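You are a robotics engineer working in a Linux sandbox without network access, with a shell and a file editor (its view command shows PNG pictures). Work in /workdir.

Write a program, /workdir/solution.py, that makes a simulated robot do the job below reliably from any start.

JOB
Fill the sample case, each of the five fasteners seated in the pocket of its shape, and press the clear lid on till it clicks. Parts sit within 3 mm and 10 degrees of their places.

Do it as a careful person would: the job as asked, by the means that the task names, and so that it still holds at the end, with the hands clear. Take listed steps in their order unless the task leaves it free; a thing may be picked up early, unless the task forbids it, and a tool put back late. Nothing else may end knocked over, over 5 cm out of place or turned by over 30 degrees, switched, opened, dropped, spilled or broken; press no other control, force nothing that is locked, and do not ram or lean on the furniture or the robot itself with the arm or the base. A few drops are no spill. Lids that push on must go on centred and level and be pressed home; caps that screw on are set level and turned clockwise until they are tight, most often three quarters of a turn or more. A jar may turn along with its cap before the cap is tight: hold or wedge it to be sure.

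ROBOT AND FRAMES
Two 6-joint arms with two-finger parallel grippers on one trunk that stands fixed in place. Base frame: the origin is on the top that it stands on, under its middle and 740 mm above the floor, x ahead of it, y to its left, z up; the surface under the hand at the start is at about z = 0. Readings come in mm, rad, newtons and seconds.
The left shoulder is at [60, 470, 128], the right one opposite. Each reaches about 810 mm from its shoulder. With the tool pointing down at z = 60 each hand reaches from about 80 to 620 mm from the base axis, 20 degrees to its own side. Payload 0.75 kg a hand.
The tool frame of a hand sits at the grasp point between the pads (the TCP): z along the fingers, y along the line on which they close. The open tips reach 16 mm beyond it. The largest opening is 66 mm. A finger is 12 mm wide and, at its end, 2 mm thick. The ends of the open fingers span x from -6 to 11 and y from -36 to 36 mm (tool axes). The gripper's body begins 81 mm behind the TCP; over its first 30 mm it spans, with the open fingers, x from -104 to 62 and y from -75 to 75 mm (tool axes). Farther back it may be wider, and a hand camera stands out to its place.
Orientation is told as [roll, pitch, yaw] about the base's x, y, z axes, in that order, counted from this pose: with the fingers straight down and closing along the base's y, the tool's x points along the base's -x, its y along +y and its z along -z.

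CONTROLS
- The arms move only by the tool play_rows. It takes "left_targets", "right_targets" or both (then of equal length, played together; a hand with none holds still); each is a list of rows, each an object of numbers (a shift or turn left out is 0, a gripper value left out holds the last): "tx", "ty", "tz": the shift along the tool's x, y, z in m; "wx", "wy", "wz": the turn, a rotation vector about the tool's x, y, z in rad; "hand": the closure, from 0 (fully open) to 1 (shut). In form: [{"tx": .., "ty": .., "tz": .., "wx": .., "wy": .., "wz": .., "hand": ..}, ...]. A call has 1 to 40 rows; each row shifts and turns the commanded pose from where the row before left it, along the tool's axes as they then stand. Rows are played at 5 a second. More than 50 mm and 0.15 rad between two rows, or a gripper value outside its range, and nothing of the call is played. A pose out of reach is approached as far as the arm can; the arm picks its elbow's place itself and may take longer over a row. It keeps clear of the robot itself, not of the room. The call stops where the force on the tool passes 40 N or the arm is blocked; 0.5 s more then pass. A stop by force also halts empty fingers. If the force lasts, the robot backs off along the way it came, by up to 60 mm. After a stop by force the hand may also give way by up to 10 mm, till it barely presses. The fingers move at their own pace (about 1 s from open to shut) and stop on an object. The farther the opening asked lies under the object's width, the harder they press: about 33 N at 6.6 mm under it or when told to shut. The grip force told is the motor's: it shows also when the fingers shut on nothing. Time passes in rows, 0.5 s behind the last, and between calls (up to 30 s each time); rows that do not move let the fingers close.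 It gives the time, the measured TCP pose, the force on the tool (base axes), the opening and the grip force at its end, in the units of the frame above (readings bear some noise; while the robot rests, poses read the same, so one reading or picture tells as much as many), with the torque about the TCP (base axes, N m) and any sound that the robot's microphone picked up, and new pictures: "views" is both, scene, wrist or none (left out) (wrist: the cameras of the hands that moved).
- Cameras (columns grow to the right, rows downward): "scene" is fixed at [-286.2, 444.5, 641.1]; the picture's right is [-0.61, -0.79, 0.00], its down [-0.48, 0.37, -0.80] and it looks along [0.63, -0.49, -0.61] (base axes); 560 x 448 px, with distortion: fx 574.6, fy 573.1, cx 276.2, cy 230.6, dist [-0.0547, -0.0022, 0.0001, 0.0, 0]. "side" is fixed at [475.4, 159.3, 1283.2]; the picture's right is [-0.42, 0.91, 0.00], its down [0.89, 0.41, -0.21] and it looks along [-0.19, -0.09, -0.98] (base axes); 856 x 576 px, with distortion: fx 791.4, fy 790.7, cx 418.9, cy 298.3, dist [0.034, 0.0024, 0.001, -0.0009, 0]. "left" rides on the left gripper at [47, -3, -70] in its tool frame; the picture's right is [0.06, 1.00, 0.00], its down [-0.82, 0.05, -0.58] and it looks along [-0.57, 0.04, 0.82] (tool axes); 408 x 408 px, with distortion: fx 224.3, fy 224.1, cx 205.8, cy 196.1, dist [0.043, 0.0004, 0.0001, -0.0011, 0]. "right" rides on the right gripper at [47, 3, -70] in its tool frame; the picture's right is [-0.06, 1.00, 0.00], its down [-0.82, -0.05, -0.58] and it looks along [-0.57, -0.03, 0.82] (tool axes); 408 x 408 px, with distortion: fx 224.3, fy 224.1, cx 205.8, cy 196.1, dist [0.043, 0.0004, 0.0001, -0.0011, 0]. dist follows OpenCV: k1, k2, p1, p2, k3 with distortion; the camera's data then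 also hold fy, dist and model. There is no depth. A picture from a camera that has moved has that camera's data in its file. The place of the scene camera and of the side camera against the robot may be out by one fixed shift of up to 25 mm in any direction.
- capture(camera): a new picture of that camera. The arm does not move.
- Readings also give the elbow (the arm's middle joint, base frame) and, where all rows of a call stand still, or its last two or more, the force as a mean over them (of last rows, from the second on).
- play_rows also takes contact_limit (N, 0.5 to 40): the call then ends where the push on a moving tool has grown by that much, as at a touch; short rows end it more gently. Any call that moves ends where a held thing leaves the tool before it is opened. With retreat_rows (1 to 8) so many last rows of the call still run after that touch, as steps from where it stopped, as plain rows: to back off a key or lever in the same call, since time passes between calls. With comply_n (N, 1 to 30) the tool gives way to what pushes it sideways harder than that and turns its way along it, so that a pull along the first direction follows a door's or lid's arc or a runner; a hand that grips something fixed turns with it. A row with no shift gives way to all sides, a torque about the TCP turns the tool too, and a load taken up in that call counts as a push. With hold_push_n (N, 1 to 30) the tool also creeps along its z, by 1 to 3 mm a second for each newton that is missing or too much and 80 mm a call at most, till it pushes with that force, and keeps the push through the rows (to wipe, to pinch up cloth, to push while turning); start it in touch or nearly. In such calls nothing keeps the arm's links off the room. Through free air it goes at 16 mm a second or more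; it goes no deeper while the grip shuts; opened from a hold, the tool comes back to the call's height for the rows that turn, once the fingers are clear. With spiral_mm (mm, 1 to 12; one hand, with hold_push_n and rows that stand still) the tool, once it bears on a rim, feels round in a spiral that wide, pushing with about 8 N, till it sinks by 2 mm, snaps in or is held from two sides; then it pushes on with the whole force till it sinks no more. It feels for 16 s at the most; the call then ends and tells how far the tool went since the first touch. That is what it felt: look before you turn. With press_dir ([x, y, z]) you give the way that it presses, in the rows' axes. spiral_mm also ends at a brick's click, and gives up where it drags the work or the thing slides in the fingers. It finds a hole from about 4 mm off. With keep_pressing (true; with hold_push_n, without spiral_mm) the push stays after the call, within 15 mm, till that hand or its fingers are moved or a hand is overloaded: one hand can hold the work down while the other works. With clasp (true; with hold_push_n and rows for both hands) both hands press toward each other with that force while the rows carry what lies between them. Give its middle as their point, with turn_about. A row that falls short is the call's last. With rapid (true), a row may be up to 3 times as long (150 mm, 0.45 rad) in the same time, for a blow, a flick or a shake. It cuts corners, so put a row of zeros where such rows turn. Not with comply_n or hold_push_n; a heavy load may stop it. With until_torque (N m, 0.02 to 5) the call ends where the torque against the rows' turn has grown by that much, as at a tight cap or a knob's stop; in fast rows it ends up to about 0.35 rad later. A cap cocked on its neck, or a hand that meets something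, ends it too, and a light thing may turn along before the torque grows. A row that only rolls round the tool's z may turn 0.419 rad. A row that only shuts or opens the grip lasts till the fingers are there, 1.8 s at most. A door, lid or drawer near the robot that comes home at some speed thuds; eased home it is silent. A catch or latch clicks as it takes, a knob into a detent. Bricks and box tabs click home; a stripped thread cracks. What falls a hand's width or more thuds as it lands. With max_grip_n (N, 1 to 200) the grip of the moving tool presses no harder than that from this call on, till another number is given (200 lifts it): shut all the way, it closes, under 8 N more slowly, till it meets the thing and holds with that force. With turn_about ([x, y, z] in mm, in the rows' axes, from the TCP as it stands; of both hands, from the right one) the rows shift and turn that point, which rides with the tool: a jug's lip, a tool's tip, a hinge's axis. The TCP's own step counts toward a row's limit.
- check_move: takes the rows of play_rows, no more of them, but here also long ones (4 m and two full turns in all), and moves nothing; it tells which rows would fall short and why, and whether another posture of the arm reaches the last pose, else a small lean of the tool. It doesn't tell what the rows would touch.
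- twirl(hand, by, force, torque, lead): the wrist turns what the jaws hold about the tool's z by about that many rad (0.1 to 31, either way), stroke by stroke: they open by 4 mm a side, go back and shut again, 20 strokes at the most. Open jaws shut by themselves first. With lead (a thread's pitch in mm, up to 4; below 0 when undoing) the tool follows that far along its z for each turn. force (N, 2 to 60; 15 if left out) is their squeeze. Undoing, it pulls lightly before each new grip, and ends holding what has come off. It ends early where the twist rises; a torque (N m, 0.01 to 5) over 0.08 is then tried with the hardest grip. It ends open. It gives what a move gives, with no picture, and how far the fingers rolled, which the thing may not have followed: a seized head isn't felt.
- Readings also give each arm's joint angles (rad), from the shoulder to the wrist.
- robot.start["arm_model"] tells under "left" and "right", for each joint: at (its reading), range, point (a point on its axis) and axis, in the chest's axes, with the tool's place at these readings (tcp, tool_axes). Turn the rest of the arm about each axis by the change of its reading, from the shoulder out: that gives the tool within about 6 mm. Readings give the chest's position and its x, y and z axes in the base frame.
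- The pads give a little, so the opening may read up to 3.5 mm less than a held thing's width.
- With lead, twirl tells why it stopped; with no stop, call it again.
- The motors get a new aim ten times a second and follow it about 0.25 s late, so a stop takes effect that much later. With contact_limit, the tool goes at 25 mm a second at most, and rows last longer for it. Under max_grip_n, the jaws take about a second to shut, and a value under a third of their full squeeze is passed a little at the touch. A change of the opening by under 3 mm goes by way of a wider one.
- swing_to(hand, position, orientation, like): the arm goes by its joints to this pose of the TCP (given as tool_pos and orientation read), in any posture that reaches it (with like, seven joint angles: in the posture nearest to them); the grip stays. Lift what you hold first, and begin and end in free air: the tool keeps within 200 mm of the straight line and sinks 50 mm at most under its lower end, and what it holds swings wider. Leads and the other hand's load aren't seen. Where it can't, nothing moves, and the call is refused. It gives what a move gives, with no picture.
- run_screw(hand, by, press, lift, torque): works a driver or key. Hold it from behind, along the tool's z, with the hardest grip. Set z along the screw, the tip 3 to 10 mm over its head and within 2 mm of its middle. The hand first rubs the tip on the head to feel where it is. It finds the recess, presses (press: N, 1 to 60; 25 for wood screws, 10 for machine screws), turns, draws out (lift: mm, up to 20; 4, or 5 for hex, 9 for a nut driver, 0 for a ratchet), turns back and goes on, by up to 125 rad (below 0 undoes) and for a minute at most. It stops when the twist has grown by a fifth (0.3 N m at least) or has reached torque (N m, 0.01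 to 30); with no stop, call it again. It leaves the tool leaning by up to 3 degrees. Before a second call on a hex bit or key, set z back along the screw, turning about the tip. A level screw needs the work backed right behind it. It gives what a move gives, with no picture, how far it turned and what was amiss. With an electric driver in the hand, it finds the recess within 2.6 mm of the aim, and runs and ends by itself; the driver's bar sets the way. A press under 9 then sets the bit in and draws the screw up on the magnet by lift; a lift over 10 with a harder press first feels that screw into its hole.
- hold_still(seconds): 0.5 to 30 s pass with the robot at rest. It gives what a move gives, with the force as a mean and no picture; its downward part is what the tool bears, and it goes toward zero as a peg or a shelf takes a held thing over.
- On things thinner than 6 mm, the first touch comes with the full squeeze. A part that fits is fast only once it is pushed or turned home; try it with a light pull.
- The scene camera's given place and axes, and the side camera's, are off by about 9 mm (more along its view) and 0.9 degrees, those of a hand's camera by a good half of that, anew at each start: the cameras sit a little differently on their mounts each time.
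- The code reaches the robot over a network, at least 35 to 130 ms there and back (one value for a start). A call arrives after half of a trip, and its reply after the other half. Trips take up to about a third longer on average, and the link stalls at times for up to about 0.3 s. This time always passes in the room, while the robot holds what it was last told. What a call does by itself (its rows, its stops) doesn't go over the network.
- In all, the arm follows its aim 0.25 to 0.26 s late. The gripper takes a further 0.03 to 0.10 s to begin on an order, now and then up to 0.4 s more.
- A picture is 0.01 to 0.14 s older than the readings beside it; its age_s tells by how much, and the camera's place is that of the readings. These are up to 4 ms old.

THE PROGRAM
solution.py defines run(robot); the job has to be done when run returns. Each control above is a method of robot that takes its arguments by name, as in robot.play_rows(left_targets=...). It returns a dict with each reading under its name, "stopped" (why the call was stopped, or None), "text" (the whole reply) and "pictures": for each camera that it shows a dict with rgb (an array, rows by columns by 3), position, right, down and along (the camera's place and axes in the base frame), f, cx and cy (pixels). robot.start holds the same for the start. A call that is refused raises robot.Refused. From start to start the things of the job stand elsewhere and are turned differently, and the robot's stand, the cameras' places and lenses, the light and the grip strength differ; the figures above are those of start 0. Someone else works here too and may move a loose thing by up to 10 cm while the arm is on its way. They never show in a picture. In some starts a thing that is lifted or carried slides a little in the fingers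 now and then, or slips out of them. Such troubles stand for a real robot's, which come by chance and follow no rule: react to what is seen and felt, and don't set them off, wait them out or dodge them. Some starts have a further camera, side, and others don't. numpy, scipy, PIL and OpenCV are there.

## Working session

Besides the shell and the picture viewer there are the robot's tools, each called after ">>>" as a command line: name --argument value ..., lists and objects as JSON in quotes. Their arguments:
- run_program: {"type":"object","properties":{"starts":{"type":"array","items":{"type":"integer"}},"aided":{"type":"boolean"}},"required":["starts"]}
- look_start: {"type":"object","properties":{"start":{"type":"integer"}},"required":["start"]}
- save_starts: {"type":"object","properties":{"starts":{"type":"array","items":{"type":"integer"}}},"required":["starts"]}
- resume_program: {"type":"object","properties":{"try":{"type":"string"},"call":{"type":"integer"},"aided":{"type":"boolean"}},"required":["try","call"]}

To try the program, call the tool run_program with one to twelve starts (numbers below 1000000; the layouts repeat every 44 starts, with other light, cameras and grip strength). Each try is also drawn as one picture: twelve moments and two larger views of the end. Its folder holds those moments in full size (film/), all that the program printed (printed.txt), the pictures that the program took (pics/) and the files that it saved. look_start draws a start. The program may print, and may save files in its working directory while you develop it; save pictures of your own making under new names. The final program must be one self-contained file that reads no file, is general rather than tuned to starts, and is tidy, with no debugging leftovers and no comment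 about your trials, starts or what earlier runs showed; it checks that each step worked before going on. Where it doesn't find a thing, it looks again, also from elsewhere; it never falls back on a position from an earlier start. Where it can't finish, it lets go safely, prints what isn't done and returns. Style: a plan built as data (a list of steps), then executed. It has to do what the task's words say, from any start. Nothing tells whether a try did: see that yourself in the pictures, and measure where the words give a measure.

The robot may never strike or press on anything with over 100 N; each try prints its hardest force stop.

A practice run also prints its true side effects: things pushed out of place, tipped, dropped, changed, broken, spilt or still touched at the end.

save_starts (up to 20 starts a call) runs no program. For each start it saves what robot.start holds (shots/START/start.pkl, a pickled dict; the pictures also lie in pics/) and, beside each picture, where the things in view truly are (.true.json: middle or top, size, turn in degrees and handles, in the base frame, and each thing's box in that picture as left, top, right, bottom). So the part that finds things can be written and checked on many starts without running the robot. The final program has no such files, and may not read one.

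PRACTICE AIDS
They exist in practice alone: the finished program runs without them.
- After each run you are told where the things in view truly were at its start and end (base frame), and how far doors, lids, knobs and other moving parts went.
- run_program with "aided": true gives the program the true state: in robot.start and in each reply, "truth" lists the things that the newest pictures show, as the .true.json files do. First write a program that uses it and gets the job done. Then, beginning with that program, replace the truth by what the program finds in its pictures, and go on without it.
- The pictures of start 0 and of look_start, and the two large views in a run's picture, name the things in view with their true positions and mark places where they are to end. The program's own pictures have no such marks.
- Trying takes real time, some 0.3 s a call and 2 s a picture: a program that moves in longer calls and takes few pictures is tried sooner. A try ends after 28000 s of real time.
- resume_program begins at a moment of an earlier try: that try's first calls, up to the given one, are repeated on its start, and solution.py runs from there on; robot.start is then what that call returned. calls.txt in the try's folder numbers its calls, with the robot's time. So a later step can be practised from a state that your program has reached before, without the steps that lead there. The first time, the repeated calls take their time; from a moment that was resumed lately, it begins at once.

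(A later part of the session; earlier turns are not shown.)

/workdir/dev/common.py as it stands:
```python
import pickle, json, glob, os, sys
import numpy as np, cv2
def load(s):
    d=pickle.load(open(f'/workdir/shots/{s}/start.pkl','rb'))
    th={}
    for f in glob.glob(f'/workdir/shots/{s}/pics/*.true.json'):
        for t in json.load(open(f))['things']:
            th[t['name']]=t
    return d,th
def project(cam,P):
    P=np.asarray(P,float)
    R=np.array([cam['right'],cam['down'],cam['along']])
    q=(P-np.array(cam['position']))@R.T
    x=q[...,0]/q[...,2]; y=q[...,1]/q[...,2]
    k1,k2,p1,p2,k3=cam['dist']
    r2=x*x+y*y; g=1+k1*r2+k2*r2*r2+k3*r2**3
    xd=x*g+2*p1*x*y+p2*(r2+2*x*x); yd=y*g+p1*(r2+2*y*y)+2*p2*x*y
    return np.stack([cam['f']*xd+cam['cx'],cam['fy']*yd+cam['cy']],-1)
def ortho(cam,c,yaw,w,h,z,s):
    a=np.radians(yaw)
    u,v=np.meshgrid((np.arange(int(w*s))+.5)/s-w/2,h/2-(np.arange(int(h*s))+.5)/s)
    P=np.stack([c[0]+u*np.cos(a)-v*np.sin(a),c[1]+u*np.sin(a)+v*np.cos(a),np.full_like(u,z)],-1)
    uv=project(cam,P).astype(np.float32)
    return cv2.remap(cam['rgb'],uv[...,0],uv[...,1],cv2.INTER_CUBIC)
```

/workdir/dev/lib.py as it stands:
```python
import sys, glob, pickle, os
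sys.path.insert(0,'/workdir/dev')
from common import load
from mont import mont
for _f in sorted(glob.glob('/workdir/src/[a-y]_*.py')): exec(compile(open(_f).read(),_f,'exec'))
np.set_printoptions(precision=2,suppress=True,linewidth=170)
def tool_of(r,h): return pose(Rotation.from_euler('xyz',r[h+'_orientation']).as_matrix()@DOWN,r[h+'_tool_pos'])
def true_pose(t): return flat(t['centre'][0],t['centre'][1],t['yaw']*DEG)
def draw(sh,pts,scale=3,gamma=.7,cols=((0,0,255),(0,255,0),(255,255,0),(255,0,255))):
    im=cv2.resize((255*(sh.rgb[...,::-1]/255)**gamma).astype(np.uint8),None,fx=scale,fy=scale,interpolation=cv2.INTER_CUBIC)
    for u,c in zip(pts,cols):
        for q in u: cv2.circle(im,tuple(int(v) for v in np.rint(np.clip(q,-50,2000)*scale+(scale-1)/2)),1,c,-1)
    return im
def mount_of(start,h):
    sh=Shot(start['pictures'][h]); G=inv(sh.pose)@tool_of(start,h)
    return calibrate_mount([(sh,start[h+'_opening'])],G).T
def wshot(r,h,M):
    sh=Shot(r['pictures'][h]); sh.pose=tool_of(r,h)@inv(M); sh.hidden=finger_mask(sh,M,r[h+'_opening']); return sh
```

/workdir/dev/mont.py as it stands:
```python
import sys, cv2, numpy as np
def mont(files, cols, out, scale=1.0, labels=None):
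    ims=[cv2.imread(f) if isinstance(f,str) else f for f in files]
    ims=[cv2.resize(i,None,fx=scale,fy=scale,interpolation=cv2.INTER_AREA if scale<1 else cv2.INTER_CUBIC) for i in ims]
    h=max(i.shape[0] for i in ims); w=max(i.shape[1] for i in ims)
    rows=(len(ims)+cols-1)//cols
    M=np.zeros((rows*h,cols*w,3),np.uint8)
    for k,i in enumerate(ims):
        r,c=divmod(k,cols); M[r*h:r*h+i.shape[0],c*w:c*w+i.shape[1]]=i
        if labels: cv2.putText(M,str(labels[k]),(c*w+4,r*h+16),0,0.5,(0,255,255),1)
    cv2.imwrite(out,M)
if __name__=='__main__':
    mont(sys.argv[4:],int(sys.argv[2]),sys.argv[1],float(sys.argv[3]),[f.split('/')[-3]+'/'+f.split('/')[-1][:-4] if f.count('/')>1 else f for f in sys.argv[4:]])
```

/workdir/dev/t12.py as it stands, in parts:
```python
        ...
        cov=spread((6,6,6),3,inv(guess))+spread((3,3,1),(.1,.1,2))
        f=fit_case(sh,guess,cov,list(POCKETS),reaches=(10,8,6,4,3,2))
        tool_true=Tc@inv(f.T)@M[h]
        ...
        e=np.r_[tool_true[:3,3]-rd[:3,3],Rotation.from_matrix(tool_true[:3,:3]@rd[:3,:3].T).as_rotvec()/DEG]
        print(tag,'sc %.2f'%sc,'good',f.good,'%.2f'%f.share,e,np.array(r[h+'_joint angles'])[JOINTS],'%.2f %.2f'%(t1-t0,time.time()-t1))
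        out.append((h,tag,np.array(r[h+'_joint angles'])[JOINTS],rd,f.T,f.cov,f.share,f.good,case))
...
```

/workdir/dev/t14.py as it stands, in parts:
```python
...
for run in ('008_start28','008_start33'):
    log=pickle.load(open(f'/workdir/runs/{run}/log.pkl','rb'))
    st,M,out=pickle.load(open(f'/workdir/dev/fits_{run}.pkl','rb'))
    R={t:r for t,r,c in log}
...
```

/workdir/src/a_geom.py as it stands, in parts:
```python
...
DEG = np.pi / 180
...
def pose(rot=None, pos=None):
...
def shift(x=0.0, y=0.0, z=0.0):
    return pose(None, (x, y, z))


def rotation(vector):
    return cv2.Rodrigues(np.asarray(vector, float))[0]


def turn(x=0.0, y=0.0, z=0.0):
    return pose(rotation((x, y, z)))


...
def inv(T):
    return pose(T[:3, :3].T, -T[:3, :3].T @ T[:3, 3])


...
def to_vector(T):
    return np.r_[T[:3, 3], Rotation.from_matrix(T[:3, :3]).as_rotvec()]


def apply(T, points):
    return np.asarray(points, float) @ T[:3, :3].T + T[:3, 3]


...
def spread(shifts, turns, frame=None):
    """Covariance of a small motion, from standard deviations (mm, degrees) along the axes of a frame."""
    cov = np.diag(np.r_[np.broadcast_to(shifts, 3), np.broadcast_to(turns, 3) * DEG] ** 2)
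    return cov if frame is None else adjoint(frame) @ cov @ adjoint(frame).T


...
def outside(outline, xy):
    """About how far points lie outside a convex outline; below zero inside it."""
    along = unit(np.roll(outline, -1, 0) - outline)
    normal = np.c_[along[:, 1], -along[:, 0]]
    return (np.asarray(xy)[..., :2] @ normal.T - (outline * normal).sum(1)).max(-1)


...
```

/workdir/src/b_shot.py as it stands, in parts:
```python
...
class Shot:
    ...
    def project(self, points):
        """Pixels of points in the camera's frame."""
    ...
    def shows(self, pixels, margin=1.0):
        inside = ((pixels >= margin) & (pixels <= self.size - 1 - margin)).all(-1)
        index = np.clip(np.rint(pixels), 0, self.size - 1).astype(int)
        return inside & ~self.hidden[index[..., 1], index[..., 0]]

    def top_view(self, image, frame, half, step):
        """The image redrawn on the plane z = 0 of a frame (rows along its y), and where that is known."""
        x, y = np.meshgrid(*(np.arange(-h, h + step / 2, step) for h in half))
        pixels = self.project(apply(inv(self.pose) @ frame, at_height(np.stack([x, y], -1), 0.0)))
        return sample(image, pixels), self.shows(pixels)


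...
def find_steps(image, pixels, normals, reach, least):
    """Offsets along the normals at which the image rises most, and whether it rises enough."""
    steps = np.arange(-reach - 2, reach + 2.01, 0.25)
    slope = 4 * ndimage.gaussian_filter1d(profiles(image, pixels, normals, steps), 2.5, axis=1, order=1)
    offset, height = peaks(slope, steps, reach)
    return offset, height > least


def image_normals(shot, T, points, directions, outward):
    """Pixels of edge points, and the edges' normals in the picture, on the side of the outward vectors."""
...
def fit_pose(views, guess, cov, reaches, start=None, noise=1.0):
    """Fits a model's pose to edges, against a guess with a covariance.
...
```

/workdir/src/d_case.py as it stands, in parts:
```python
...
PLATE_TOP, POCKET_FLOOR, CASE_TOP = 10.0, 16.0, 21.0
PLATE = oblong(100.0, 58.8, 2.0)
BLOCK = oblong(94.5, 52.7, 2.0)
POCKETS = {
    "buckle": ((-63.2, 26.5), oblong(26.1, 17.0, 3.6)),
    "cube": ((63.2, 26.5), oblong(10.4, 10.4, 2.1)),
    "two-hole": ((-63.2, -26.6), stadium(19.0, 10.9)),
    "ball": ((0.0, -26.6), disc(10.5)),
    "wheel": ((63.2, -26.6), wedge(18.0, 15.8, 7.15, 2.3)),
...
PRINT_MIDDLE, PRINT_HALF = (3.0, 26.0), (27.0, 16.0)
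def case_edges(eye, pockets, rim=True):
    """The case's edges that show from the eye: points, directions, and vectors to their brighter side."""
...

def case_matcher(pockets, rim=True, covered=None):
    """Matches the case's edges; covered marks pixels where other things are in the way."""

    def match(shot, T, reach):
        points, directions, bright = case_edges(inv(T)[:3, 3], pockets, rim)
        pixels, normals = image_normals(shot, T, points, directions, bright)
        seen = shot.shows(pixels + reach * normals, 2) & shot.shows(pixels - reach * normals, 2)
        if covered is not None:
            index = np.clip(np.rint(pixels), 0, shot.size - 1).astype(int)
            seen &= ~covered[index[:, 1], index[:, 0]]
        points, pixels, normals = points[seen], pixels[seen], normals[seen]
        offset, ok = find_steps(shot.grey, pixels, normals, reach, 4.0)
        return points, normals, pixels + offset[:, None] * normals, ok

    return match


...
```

View /workdir/view/a.png

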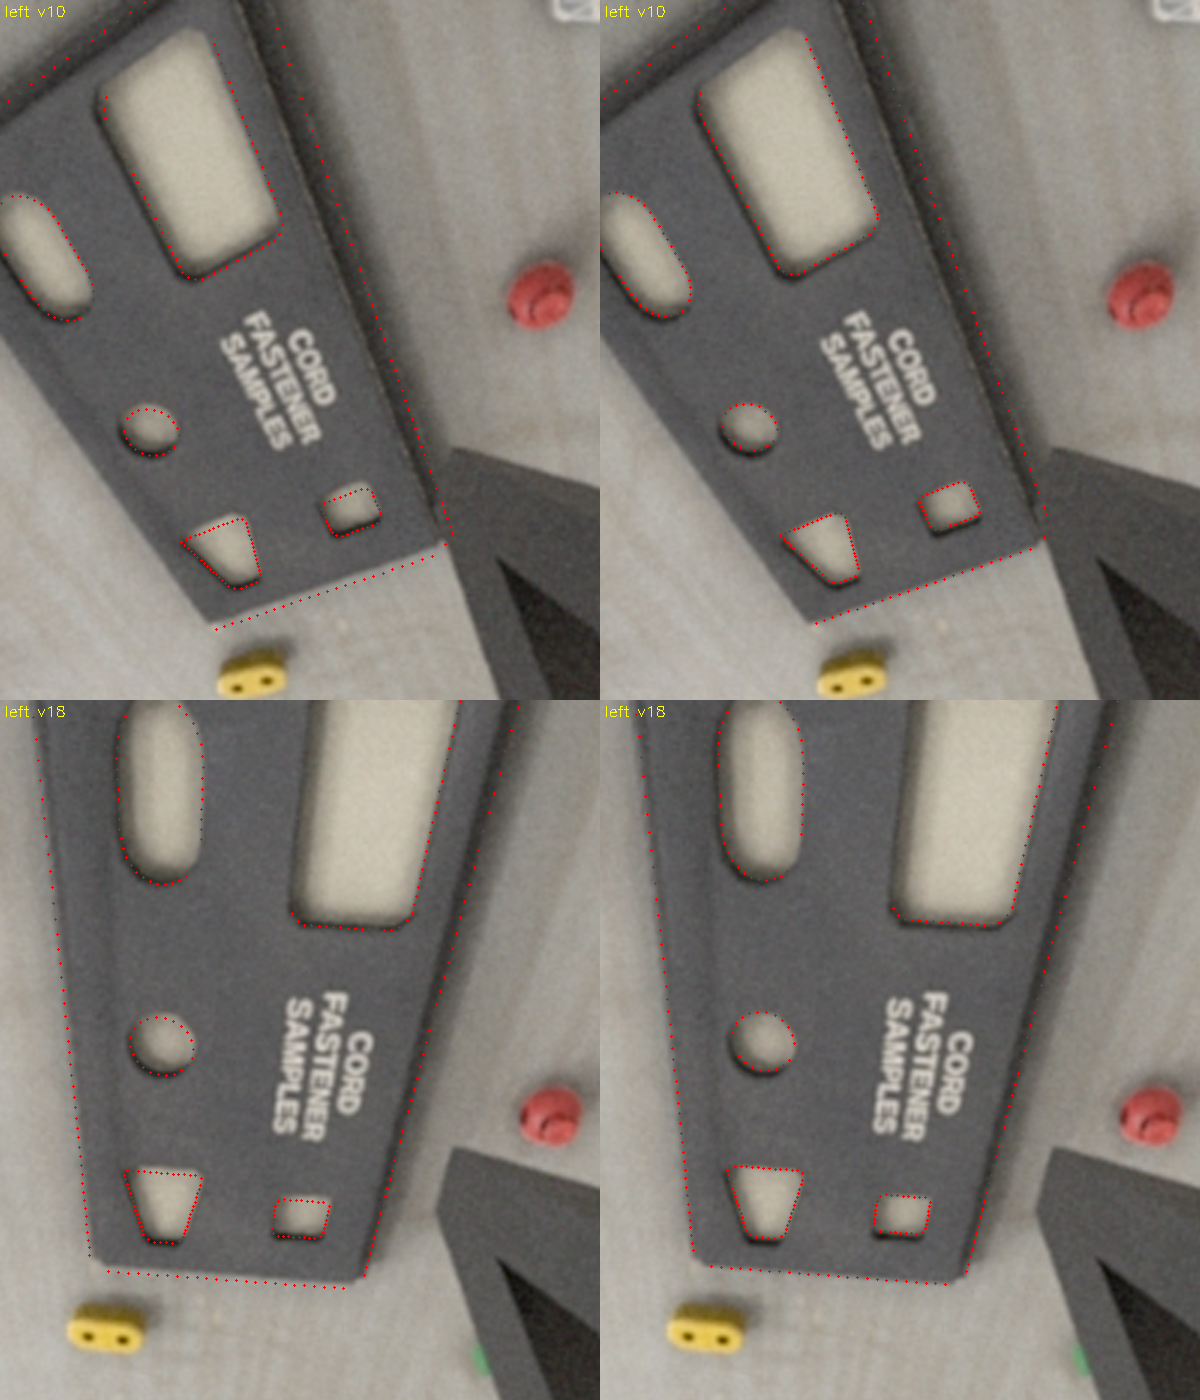

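```bash
cd /workdir; cat > dev/t15.py <<'EOF'
from lib import *
S=[1,4,6,12,18,19,30,35,41,43,22,9]
ims=[];lab=[]
for s in S:
    d,t=load(s)
    ims.append(cv2.resize(d['pictures']['scene']['rgb'][...,::-1],(480,384),interpolation=cv2.INTER_AREA)); lab.append(s)
mont(ims,4,'/workdir/view/a.png',1,lab)
ims=[]
for s in S:
    d,t=load(s)
    ims.append(cv2.resize(d['pictures']['left']['rgb'][...,::-1],(320,320),interpolation=cv2.INTER_AREA))
mont(ims,6,'/workdir/view/b.png',1,lab)
EOF
cd dev && python t15.py
```

```text
(no output)
```

View /workdir/view/a.png

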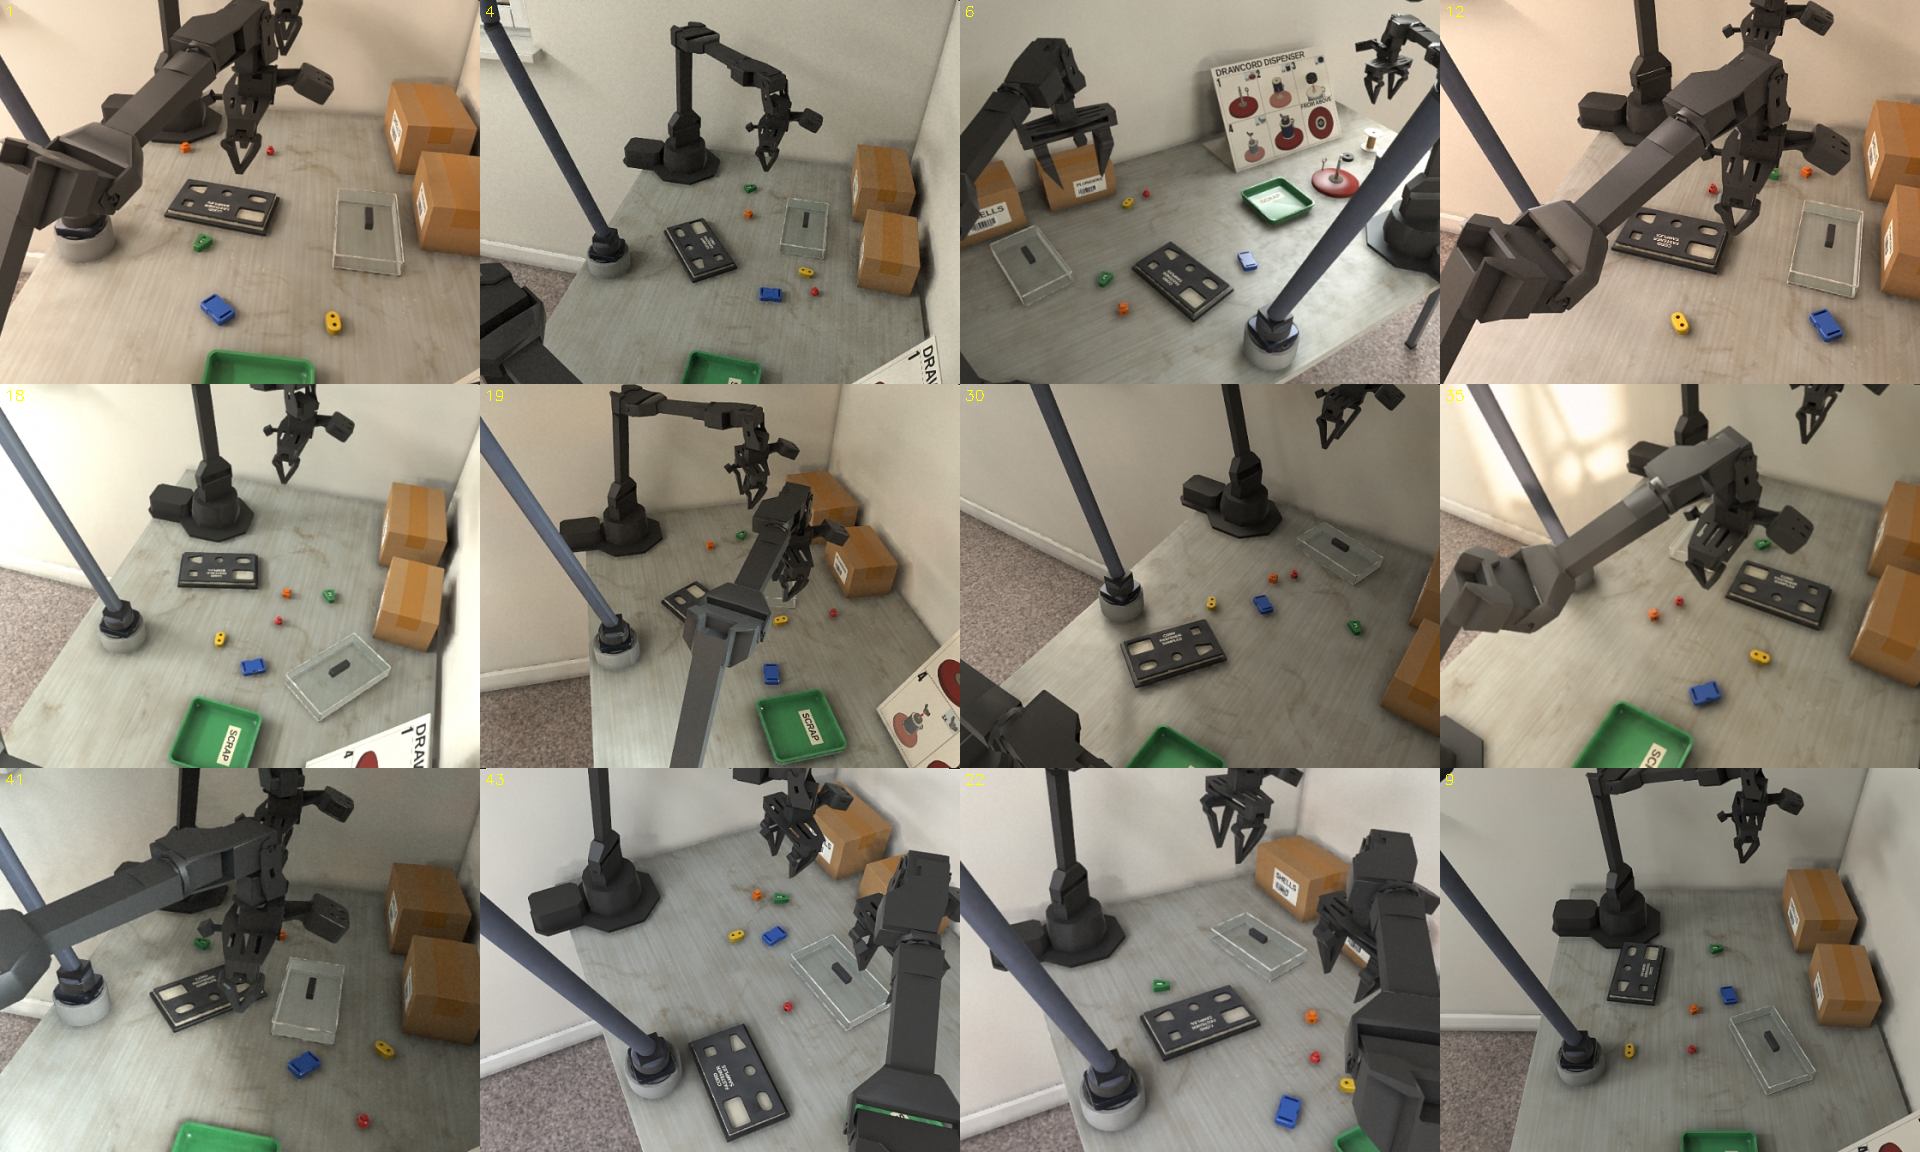

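View /workdir/view/b.png

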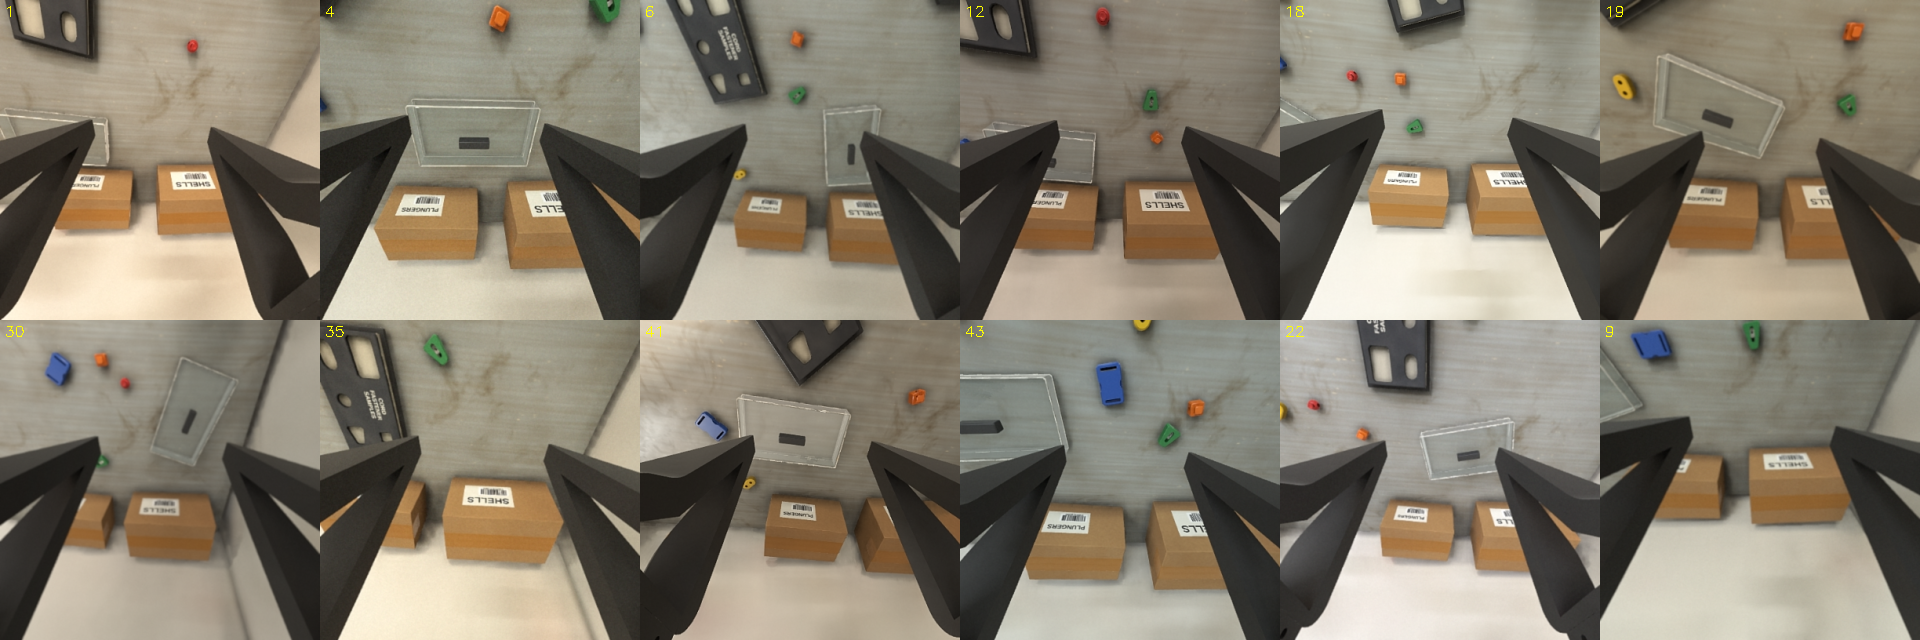

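```bash
cd /workdir; python - <<'EOF'
import re
s=open('src/d_case.py').read()
a=s.index('def case_matcher'); 
s=s[:a]+'''def case_matcher(image, pockets, rim=True, covered=None):
    """Matches the case's edges in an image; covered marks pixels where other things are in the way."""

    def match(shot, T, reach):
        points, directions, bright = case_edges(inv(T)[:3, 3], pockets, rim)
        pixels, normals = image_normals(shot, T, points, directions, bright)
        seen = shot.shows(pixels + reach * normals, 2) & shot.shows(pixels - reach * normals, 2)
        if covered is not None:
            index = np.clip(np.rint(pixels), 0, shot.size - 1).astype(int)
            seen &= ~covered[index[:, 1], index[:, 0]]
        points, pixels, normals = points[seen], pixels[seen], normals[seen]
        offset, ok = find_steps(image, pixels, normals, reach, 4.0)
        return points, normals, pixels + offset[:, None] * normals, ok

    return match


def brightness(shot, around):
    """From -1 for things as dark as the case to +1 for the table around a pose and for the fasteners."""
    value = shot.rgb.max(2)
    view, known = shot.top_view(value, around, (170, 130), 8.0)
    level = np.percentile(view[known], 80) if known.sum() > 20 else np.median(value)
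    return np.tanh((np.log(value + 1) - np.log(0.68 * level + 1)) / 0.1).astype(np.float32)


def search_case(shot, around, half, yaws, step=2.0):
    """The pose on the table near a given one that looks most like the case, and its score up to 1."""
    x, y = np.meshgrid(np.arange(-112, 112.1, step), np.arange(-72, 72.1, step))
    xy = np.stack([x, y], -1)
    pattern = np.where(outside(BLOCK, xy) < 0, -1.0, np.where(outside(PLATE, xy) > 3, 1.0, 0.0))
    pattern[(np.abs(xy - PRINT_MIDDLE) < PRINT_HALF).all(-1)] = 0
    for middle, outline in POCKETS.values():
        pattern[outside(outline + middle, xy) < 0] = 3.0
    pattern = pattern.astype(np.float32)
    image, best = brightness(shot, around), (-np.inf, None)
    half = np.ceil(np.divide(half, step)) * step
    for yaw in yaws:
        frame = around @ turn(z=yaw)
        view, known = shot.top_view(image, frame @ shift(z=CASE_TOP - 1), half + (112, 72), step)
        score = cv2.matchTemplate(view * known, pattern, cv2.TM_CCORR) / np.abs(pattern).sum()
        row, column = np.unravel_index(score.argmax(), score.shape)
        if score.max() > best[0]:
            best = score.max(), frame @ shift(column * step - half[0], row * step - half[1])
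    return best[1], best[0]


def fit_case(shot, guess, cov, pockets, covered=None):
    """Fits the case's pose in the camera's frame: from the guess, and led there by the bright pockets."""
    camera = np.eye(4)
    bright = 50 * brightness(shot, shot.pose @ guess)
    led = fit_pose([(shot, camera, case_matcher(bright, pockets, len(pockets) < 3, covered))], guess, cov, (20, 14, 10, 6))
    views = [(shot, camera, case_matcher(shot.grey, pockets, True, covered))]
    return max((fit_pose(views, guess, cov, (6, 4, 3, 2), start) for start in (guess, led.T)), key=lambda fit: fit.good)


'''
open('src/d_case.py','w').write(s)
s=open('dev/t12.py').read().replace(",reaches=(10,8,6,4,3,2)","").replace("        print(tag,'sc","        if f.share<.85: print(tag,'sc")
open('dev/t12.py','w').write(s)
EOF
cd dev; python t12.py
```

```text
008_start28 {'name': 'sample case', 'centre': [321.0, 113.0, 11.0], 'size': [200.0, 118.0, 21.0], 'yaw': -89.0, 'tilt': 0, 'foot_top_z': [0.0, 21.0]}
left v0 sc 0.56 good 251 0.74 [ 0.64  2.9   8.69 -1.55  2.63  0.06] [ 0.78  0.49  1.06  0.09  1.71 -2.47] 0.05 0.10
left v1 sc 0.52 good 327 0.83 [ 0.98  2.08  7.67 -1.31  3.01  0.24] [ 0.78  0.49  1.15  0.11  1.64 -2.37] 0.06 0.08
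left v3 sc 0.42 good 376 0.84 [ 3.82  4.55  7.97 -2.6   2.76 -0.17] [ 0.52  0.56  0.94  0.38  1.87 -2.08] 0.06 0.12
left v7 sc 0.62 good 137 0.59 [-12.81   6.21  -0.74  -0.47  -1.66   1.38] [ 1.1   0.29  1.55 -0.25  1.29 -1.7 ] 0.06 0.11
left v8 sc 0.42 good 227 0.65 [ 3.67 -3.35 11.49 -1.17  1.83  0.13] [ 0.47  0.15  1.75  0.51  1.19 -1.54] 0.05 0.13
left v10 sc 0.55 good 154 0.59 [-8.45  0.17  3.52 -1.28  1.6   1.51] [ 0.8   0.27  1.41  0.05  1.47 -1.31] 0.06 0.07
left v12 sc 0.53 good 149 0.65 [-8.06 -2.36  0.86  2.89  0.83  0.05] [ 1.08  0.37  1.41 -0.19  1.42 -1.26] 0.06 0.11
left v13 sc 0.47 good 118 0.60 [-5.95  6.48 -0.21 -2.98  1.95  1.69] [ 0.97  0.32  1.48 -0.04  1.36 -1.23] 0.06 0.10
left v14 sc 0.39 good 92 0.46 [-9.49  2.09  0.87 -2.43  0.24  2.86] [ 0.88  0.27  1.63  0.13  1.21 -1.18] 0.05 0.11
left v16 sc 0.58 good 178 0.62 [-7.69  7.64  0.81 -3.01  1.15  1.81] [ 0.98  0.35  1.44 -0.09  1.44 -0.82] 0.06 0.12
left v17 sc 0.50 good 154 0.57 [-7.92 -1.54  9.43 -0.08  0.78  2.41] [ 0.73  0.03  1.86  0.24  1.   -0.78] 0.06 0.11
left v18 sc 0.59 good 180 0.62 [-10.96  -5.43   9.27   1.29   0.38   2.05] [ 0.87  0.16  1.6   0.07  1.31 -0.73] 0.06 0.09
left v19 sc 0.42 good 178 0.80 [-0.34  3.23  5.24 -1.68  2.41  0.84] [ 0.77  0.1   1.81  0.22  0.97 -0.71] 0.05 0.08
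left v21 sc 0.61 good 217 0.74 [-5.44 -0.54  5.88 -0.3   1.95  0.84] [ 0.9   0.2   1.51  0.02  1.38 -0.43] 0.04 0.09
left v22 sc 0.59 good 168 0.53 [-9.15 -6.21 10.77  2.52  0.93  2.19] [ 0.89  0.3   1.47 -0.02  1.42 -0.42] 0.05 0.09
left v26 sc 0.60 good 145 0.51 [-15.1   -2.09  12.08  -0.51  -1.41   0.48] [0.89 0.5  1.17 0.05 1.64 0.34] 0.04 0.12
left v27 sc 0.70 good 204 0.79 [-5.46  6.04  6.07 -1.4   2.34  0.42] [ 1.01  0.18  1.54 -0.06  1.33  0.46] 0.06 0.11
left v29 sc 0.64 good 256 0.81 [-4.31  6.56  1.82 -0.88  2.17  1.31] [ 1.07  0.11  1.76 -0.26  1.15  1.12] 0.05 0.10
left v30 sc 0.69 good 255 0.75 [-6.08  0.82  7.25 -1.1   1.24  0.25] [0.83 0.29 1.35 0.17 1.54 1.34] 0.06 0.10
left v35 sc 0.67 good 232 0.79 [-6.95  1.22  7.36 -0.96  1.    0.29] [0.87 0.27 1.4  0.13 1.45 1.92] 0.04 0.13
left v38 sc 0.75 good 251 0.83 [-5.03  2.13  2.38  0.17  2.05  0.45] [ 1.11  0.4   1.16 -0.13  1.64  2.  ] 0.04 0.10
left v43 sc 0.55 good 162 0.70 [-8.69  3.55  3.43 -1.3  -1.31  1.78] [0.89 0.17 1.78 0.12 1.   2.58] 0.05 0.11
008_start33 {'name': 'sample case', 'centre': [293.0, 132.0, 11.0], 'size': [200.0, 118.0, 21.0], 'yaw': -87.0, 'tilt': 0, 'foot_top_z': [0.0, 21.0]}
left v8 sc 0.63 good 153 0.60 [ 6.98  3.92 -1.15  1.27 -0.45 -2.41] [ 1.07  0.2   1.62 -0.19  1.3  -1.77] 0.06 0.07
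left v13 sc 0.60 good 141 0.52 [-1.3   7.15 -1.55  1.7  -1.33 -3.31] [ 0.74  0.01  1.91  0.24  1.15 -1.26] 0.04 0.09
left v15 sc 0.61 good 163 0.63 [ 6.75  7.59 -1.24  0.06 -0.   -2.18] [ 1.    0.22  1.63 -0.04  1.33 -1.19] 0.06 0.10
left v16 sc 0.52 good 106 0.58 [ 3.51  4.44 -5.57  0.4  -0.02 -2.67] [ 0.91  0.16  1.77  0.13  1.16 -1.16] 0.05 0.11
left v30 sc 0.65 good 194 0.84 [ 6.41  4.97  6.93  2.2  -1.13 -3.04] [ 1.05  0.09  1.67 -0.07  1.3   0.51] 0.05 0.11
left v37 sc 0.63 good 224 0.84 [ 5.05  3.44  4.22  2.65 -1.32 -3.02] [0.89 0.17 1.55 0.12 1.4  1.93] 0.04 0.08
left v42 sc 0.50 good 260 0.85 [ 4.05 -1.02  9.79  2.36 -2.06 -2.27] [ 1.24  0.54  1.15 -0.34  1.72  2.22] 0.04 0.10
```

```bash
cd /workdir; cat > dev/t13.py <<'EOF'
from lib import *
run='008_start28'
log=pickle.load(open(f'/workdir/runs/{run}/log.pkl','rb'))
st,M,out=pickle.load(open(f'/workdir/dev/fits_{run}.pkl','rb'))
R={t:r for t,r,c in log}
ims=[];lab=[]
for h,tag,q,rd,T,cov,share,good,case in out:
    if tag in ('left v10','left v18'):
        sh=wshot(R[tag],h,M[h])
        Tc=true_pose(case)
        G,sc=search_case(sh,Tc,(40,40),np.arange(-8,8.1,2)*DEG)
        guess=inv(sh.pose)@G
        cov=spread((6,6,6),3,inv(guess))+spread((3,3,1),(.1,.1,2))
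        b=50*brightness(sh,G)
        m=case_matcher(b,list(POCKETS), False, None)
        led = fit_pose([(sh, np.eye(4), m)], guess, cov, (20,14,10,6))
        print(led.good,led.share)
        sh.rgb=np.repeat((b[...,None]+50)*2.5,3,2)
        for T,reach in ((guess,20),(led.T,6)):
            p,n,px,ok=m(sh,T,reach)
            ims.append(draw(sh,[sh.project(apply(T,p)),px[ok]],3)[:700,400:1000]); lab.append(tag)
mont(ims,4,'/workdir/view/a.png',.8,lab)
EOF
cd dev && python t13.py
```

```text
57 0.3064516129032258
69 0.38333333333333336
```

View /workdir/view/a.png

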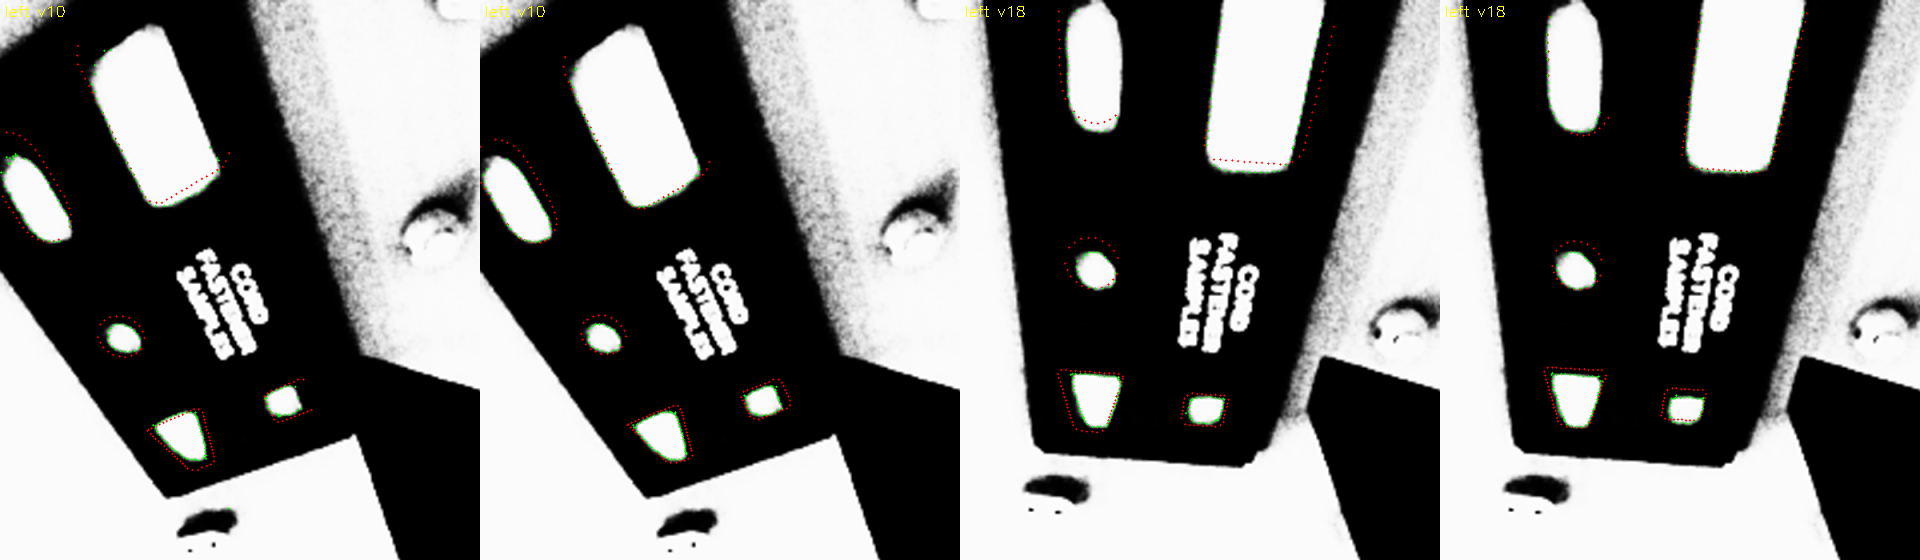

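```bash
cd /workdir; python - <<'EOF'
s=open('src/d_case.py').read()
a=s.index('def fit_case'); 
s=s[:a]+'''def fit_case(shot, guess, cov, pockets, covered=None, rough=False):
    """Fits the case's pose in the camera's frame; a rough guess is also tried nearer, farther and tipped."""
    camera, starts = np.eye(4), [guess]
    if rough:
        starts = [pose(guess[:3, :3], guess[:3, 3] * far) @ turn(x * DEG, y * DEG) for far in (0.965, 1.0, 1.035)
                  for x, y in ((0, 0), (3, 0), (-3, 0), (0, 3), (0, -3))]
    if len(pockets) > 2:
        lead = [(shot, camera, case_matcher(pockets, False, covered))]
        starts = [guess] + [fit_pose(lead, guess, cov, (8, 5), start).T for start in starts]
    views = [(shot, camera, case_matcher(pockets, True, covered))]
    best = max((fit_pose(views, guess, cov, (5, 3), start) for start in starts), key=lambda fit: fit.good)
    return fit_pose(views, guess, cov, (3, 2), best.T)


'''
s=s.replace("def case_matcher(image, pockets,","def case_matcher(pockets,").replace("find_steps(image, pixels","find_steps(shot.grey, pixels").replace("edges in an image;","edges;").replace("np.log(0.68 * level + 1)) / 0.1","np.log(0.62 * level + 1)) / 0.15")
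open('src/d_case.py','w').write(s)
s=open('dev/t12.py').read().replace("list(POCKETS))","list(POCKETS),rough=True)")
open('dev/t12.py','w').write(s)
EOF
cd dev; python t12.py
```

```text
008_start28 {'name': 'sample case', 'centre': [321.0, 113.0, 11.0], 'size': [200.0, 118.0, 21.0], 'yaw': -89.0, 'tilt': 0, 'foot_top_z': [0.0, 21.0]}
left v0 sc 0.59 good 250 0.73 [ 0.61  2.83  8.65 -1.53  2.62  0.05] [ 0.78  0.49  1.06  0.09  1.71 -2.47] 0.04 0.49
left v1 sc 0.55 good 222 0.74 [ 0.27 -0.89  8.27 -0.45  2.69 -0.36] [ 0.78  0.49  1.15  0.11  1.64 -2.37] 0.05 0.44
left v3 sc 0.45 good 322 0.74 [ 5.37 -2.68  5.16 -1.66  3.57 -0.74] [ 0.52  0.56  0.94  0.38  1.87 -2.08] 0.04 0.44
left v4 sc 0.44 good 175 0.40 [-5.15 -8.91  3.02 -1.82  2.02  0.3 ] [ 0.47  0.32  1.39  0.39  1.59 -1.94] 0.05 0.48
left v5 sc 0.61 good 161 0.54 [-8.97  4.21  7.54 -1.49  0.67  1.64] [ 0.85  0.36  1.28  0.02  1.53 -1.85] 0.06 0.40
left v7 sc 0.65 good 185 0.83 [-4.8   5.15  2.71  0.15  1.7   1.08] [ 1.1   0.29  1.55 -0.25  1.29 -1.7 ] 0.04 0.32
left v8 sc 0.44 good 154 0.51 [ -9.17 -12.69 -10.18  -4.59   1.54   1.17] [ 0.47  0.15  1.75  0.51  1.19 -1.54] 0.05 0.42
left v10 sc 0.59 good 145 0.56 [-9.94  2.02  1.61 -2.09  1.13  1.49] [ 0.8   0.27  1.41  0.05  1.47 -1.31] 0.04 0.48
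left v12 sc 0.56 good 178 0.83 [-4.35  4.46  4.05 -0.2   2.13  0.92] [ 1.08  0.37  1.41 -0.19  1.42 -1.26] 0.05 0.44
left v14 sc 0.41 good 105 0.56 [-7.57  4.27  3.31 -2.37  1.03  2.77] [ 0.88  0.27  1.63  0.13  1.21 -1.18] 0.03 0.43
left v18 sc 0.62 good 180 0.62 [-10.89  -5.42   9.31   1.29   0.41   2.05] [ 0.87  0.16  1.6   0.07  1.31 -0.73] 0.06 0.48
left v19 sc 0.44 good 173 0.78 [-0.51  1.58  5.37 -1.28  2.33  0.81] [ 0.77  0.1   1.81  0.22  0.97 -0.71] 0.04 0.37
left v20 sc 0.63 good 254 0.73 [-5.36  5.62  5.25 -2.41  1.89  0.96] [ 0.74 -0.01  1.74  0.15  1.25 -0.71] 0.05 0.34
left v21 sc 0.64 good 225 0.77 [-4.32  1.66  6.38 -0.72  2.31  0.76] [ 0.9   0.2   1.51  0.02  1.38 -0.43] 0.06 0.45
left v22 sc 0.62 good 159 0.50 [-6.39  4.46 -4.13 -3.54  2.21  1.58] [ 0.89  0.3   1.47 -0.02  1.42 -0.42] 0.06 0.49
left v26 sc 0.62 good 162 0.53 [-6.01  6.71 -0.66 -4.11  1.73  1.11] [0.89 0.5  1.17 0.05 1.64 0.34] 0.03 0.25
left v27 sc 0.73 good 204 0.79 [-4.53  5.78  6.44 -1.28  2.68  0.49] [ 1.01  0.18  1.54 -0.06  1.33  0.46] 0.03 0.25
left v29 sc 0.66 good 256 0.81 [-4.31  6.56  1.82 -0.88  2.17  1.31] [ 1.07  0.11  1.76 -0.26  1.15  1.12] 0.03 0.26
left v30 sc 0.71 good 251 0.74 [-5.8   0.4   7.24 -0.97  1.32  0.33] [0.83 0.29 1.35 0.17 1.54 1.34] 0.03 0.27
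left v35 sc 0.70 good 228 0.78 [-6.27  0.    7.02 -0.52  1.22  0.35] [0.87 0.27 1.4  0.13 1.45 1.92] 0.05 0.31
left v38 sc 0.77 good 251 0.83 [-5.06  2.12  2.37  0.17  2.04  0.45] [ 1.11  0.4   1.16 -0.13  1.64  2.  ] 0.03 0.28
008_start33 {'name': 'sample case', 'centre': [293.0, 132.0, 11.0], 'size': [200.0, 118.0, 21.0], 'yaw': -87.0, 'tilt': 0, 'foot_top_z': [0.0, 21.0]}
left v32 sc 0.57 good 233 0.81 [ 4.89  2.11  6.45  2.58 -2.24 -3.16] [ 1.12  0.03  1.88 -0.26  1.13  1.17] 0.04 0.28
left v33 sc 0.73 good 267 0.81 [ 4.66  7.    3.57  1.57 -1.33 -3.11] [0.85 0.18 1.51 0.16 1.49 1.35] 0.03 0.28
left v37 sc 0.65 good 222 0.83 [ 5.07  3.42  4.22  2.66 -1.31 -3.02] [0.89 0.17 1.55 0.12 1.4  1.93] 0.03 0.26
left v42 sc 0.50 good 258 0.84 [ 3.96 -0.98  9.15  2.48 -2.2  -2.23] [ 1.24  0.54  1.15 -0.34  1.72  2.22] 0.03 0.27
```

```bash
cd /workdir; cat > dev/t13.py <<'EOF'
from lib import *
run='008_start28'
log=pickle.load(open(f'/workdir/runs/{run}/log.pkl','rb'))
st,M,out=pickle.load(open(f'/workdir/dev/fits_{run}.pkl','rb'))
R={t:r for t,r,c in log}
for h,tag,q,rd,T,cov,share,good,case in out:
    if tag in ('left v10','left v18','left v22'):
        sh=wshot(R[tag],h,M[h])
        Tc=true_pose(case)
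        E=pose(rotation(np.array([-1.2,2.4,1])*DEG))
        tool=E@rd; tool[:3,3]=rd[:3,3]+[-3,4.8,5.5]
        g0=M[h]@inv(tool)@Tc
        cov=spread((6,6,6),3,inv(g0))+spread((3,3,1),(.1,.1,2))
        right=fit_case(sh,g0,cov,list(POCKETS))
        G,sc=search_case(sh,Tc,(40,40),np.arange(-8,8.1,2)*DEG)
        guess=inv(sh.pose)@G
        d=to_vector(inv(guess)@right.T)
        print(tag,right.good,right.share,d[:3],d[3:]/DEG,'maha',np.sqrt(d@np.linalg.solve(cov,d)), 'range',np.linalg.norm(guess[:3,3]),np.linalg.norm(right.T[:3,3]))
EOF
cd dev && python t13.py
```

```text
left v10 245 0.8361774744027304 [  5.38  -4.73 -10.12] [ 2.85  1.29 -0.51] maha 3.2019227167225788 range 252.0182328388467 263.9493582888797
left v18 250 0.8650519031141869 [ 6.13 -0.15 -7.23] [3.1  1.39 1.27] maha 2.9907516038969613 range 239.06924681819353 247.88631693406654
left v22 254 0.8220064724919094 [ 5.02 -0.73 -7.19] [3.29 1.09 1.2 ] maha 2.8701966717107488 range 218.85371350980523 227.1089903439187
```

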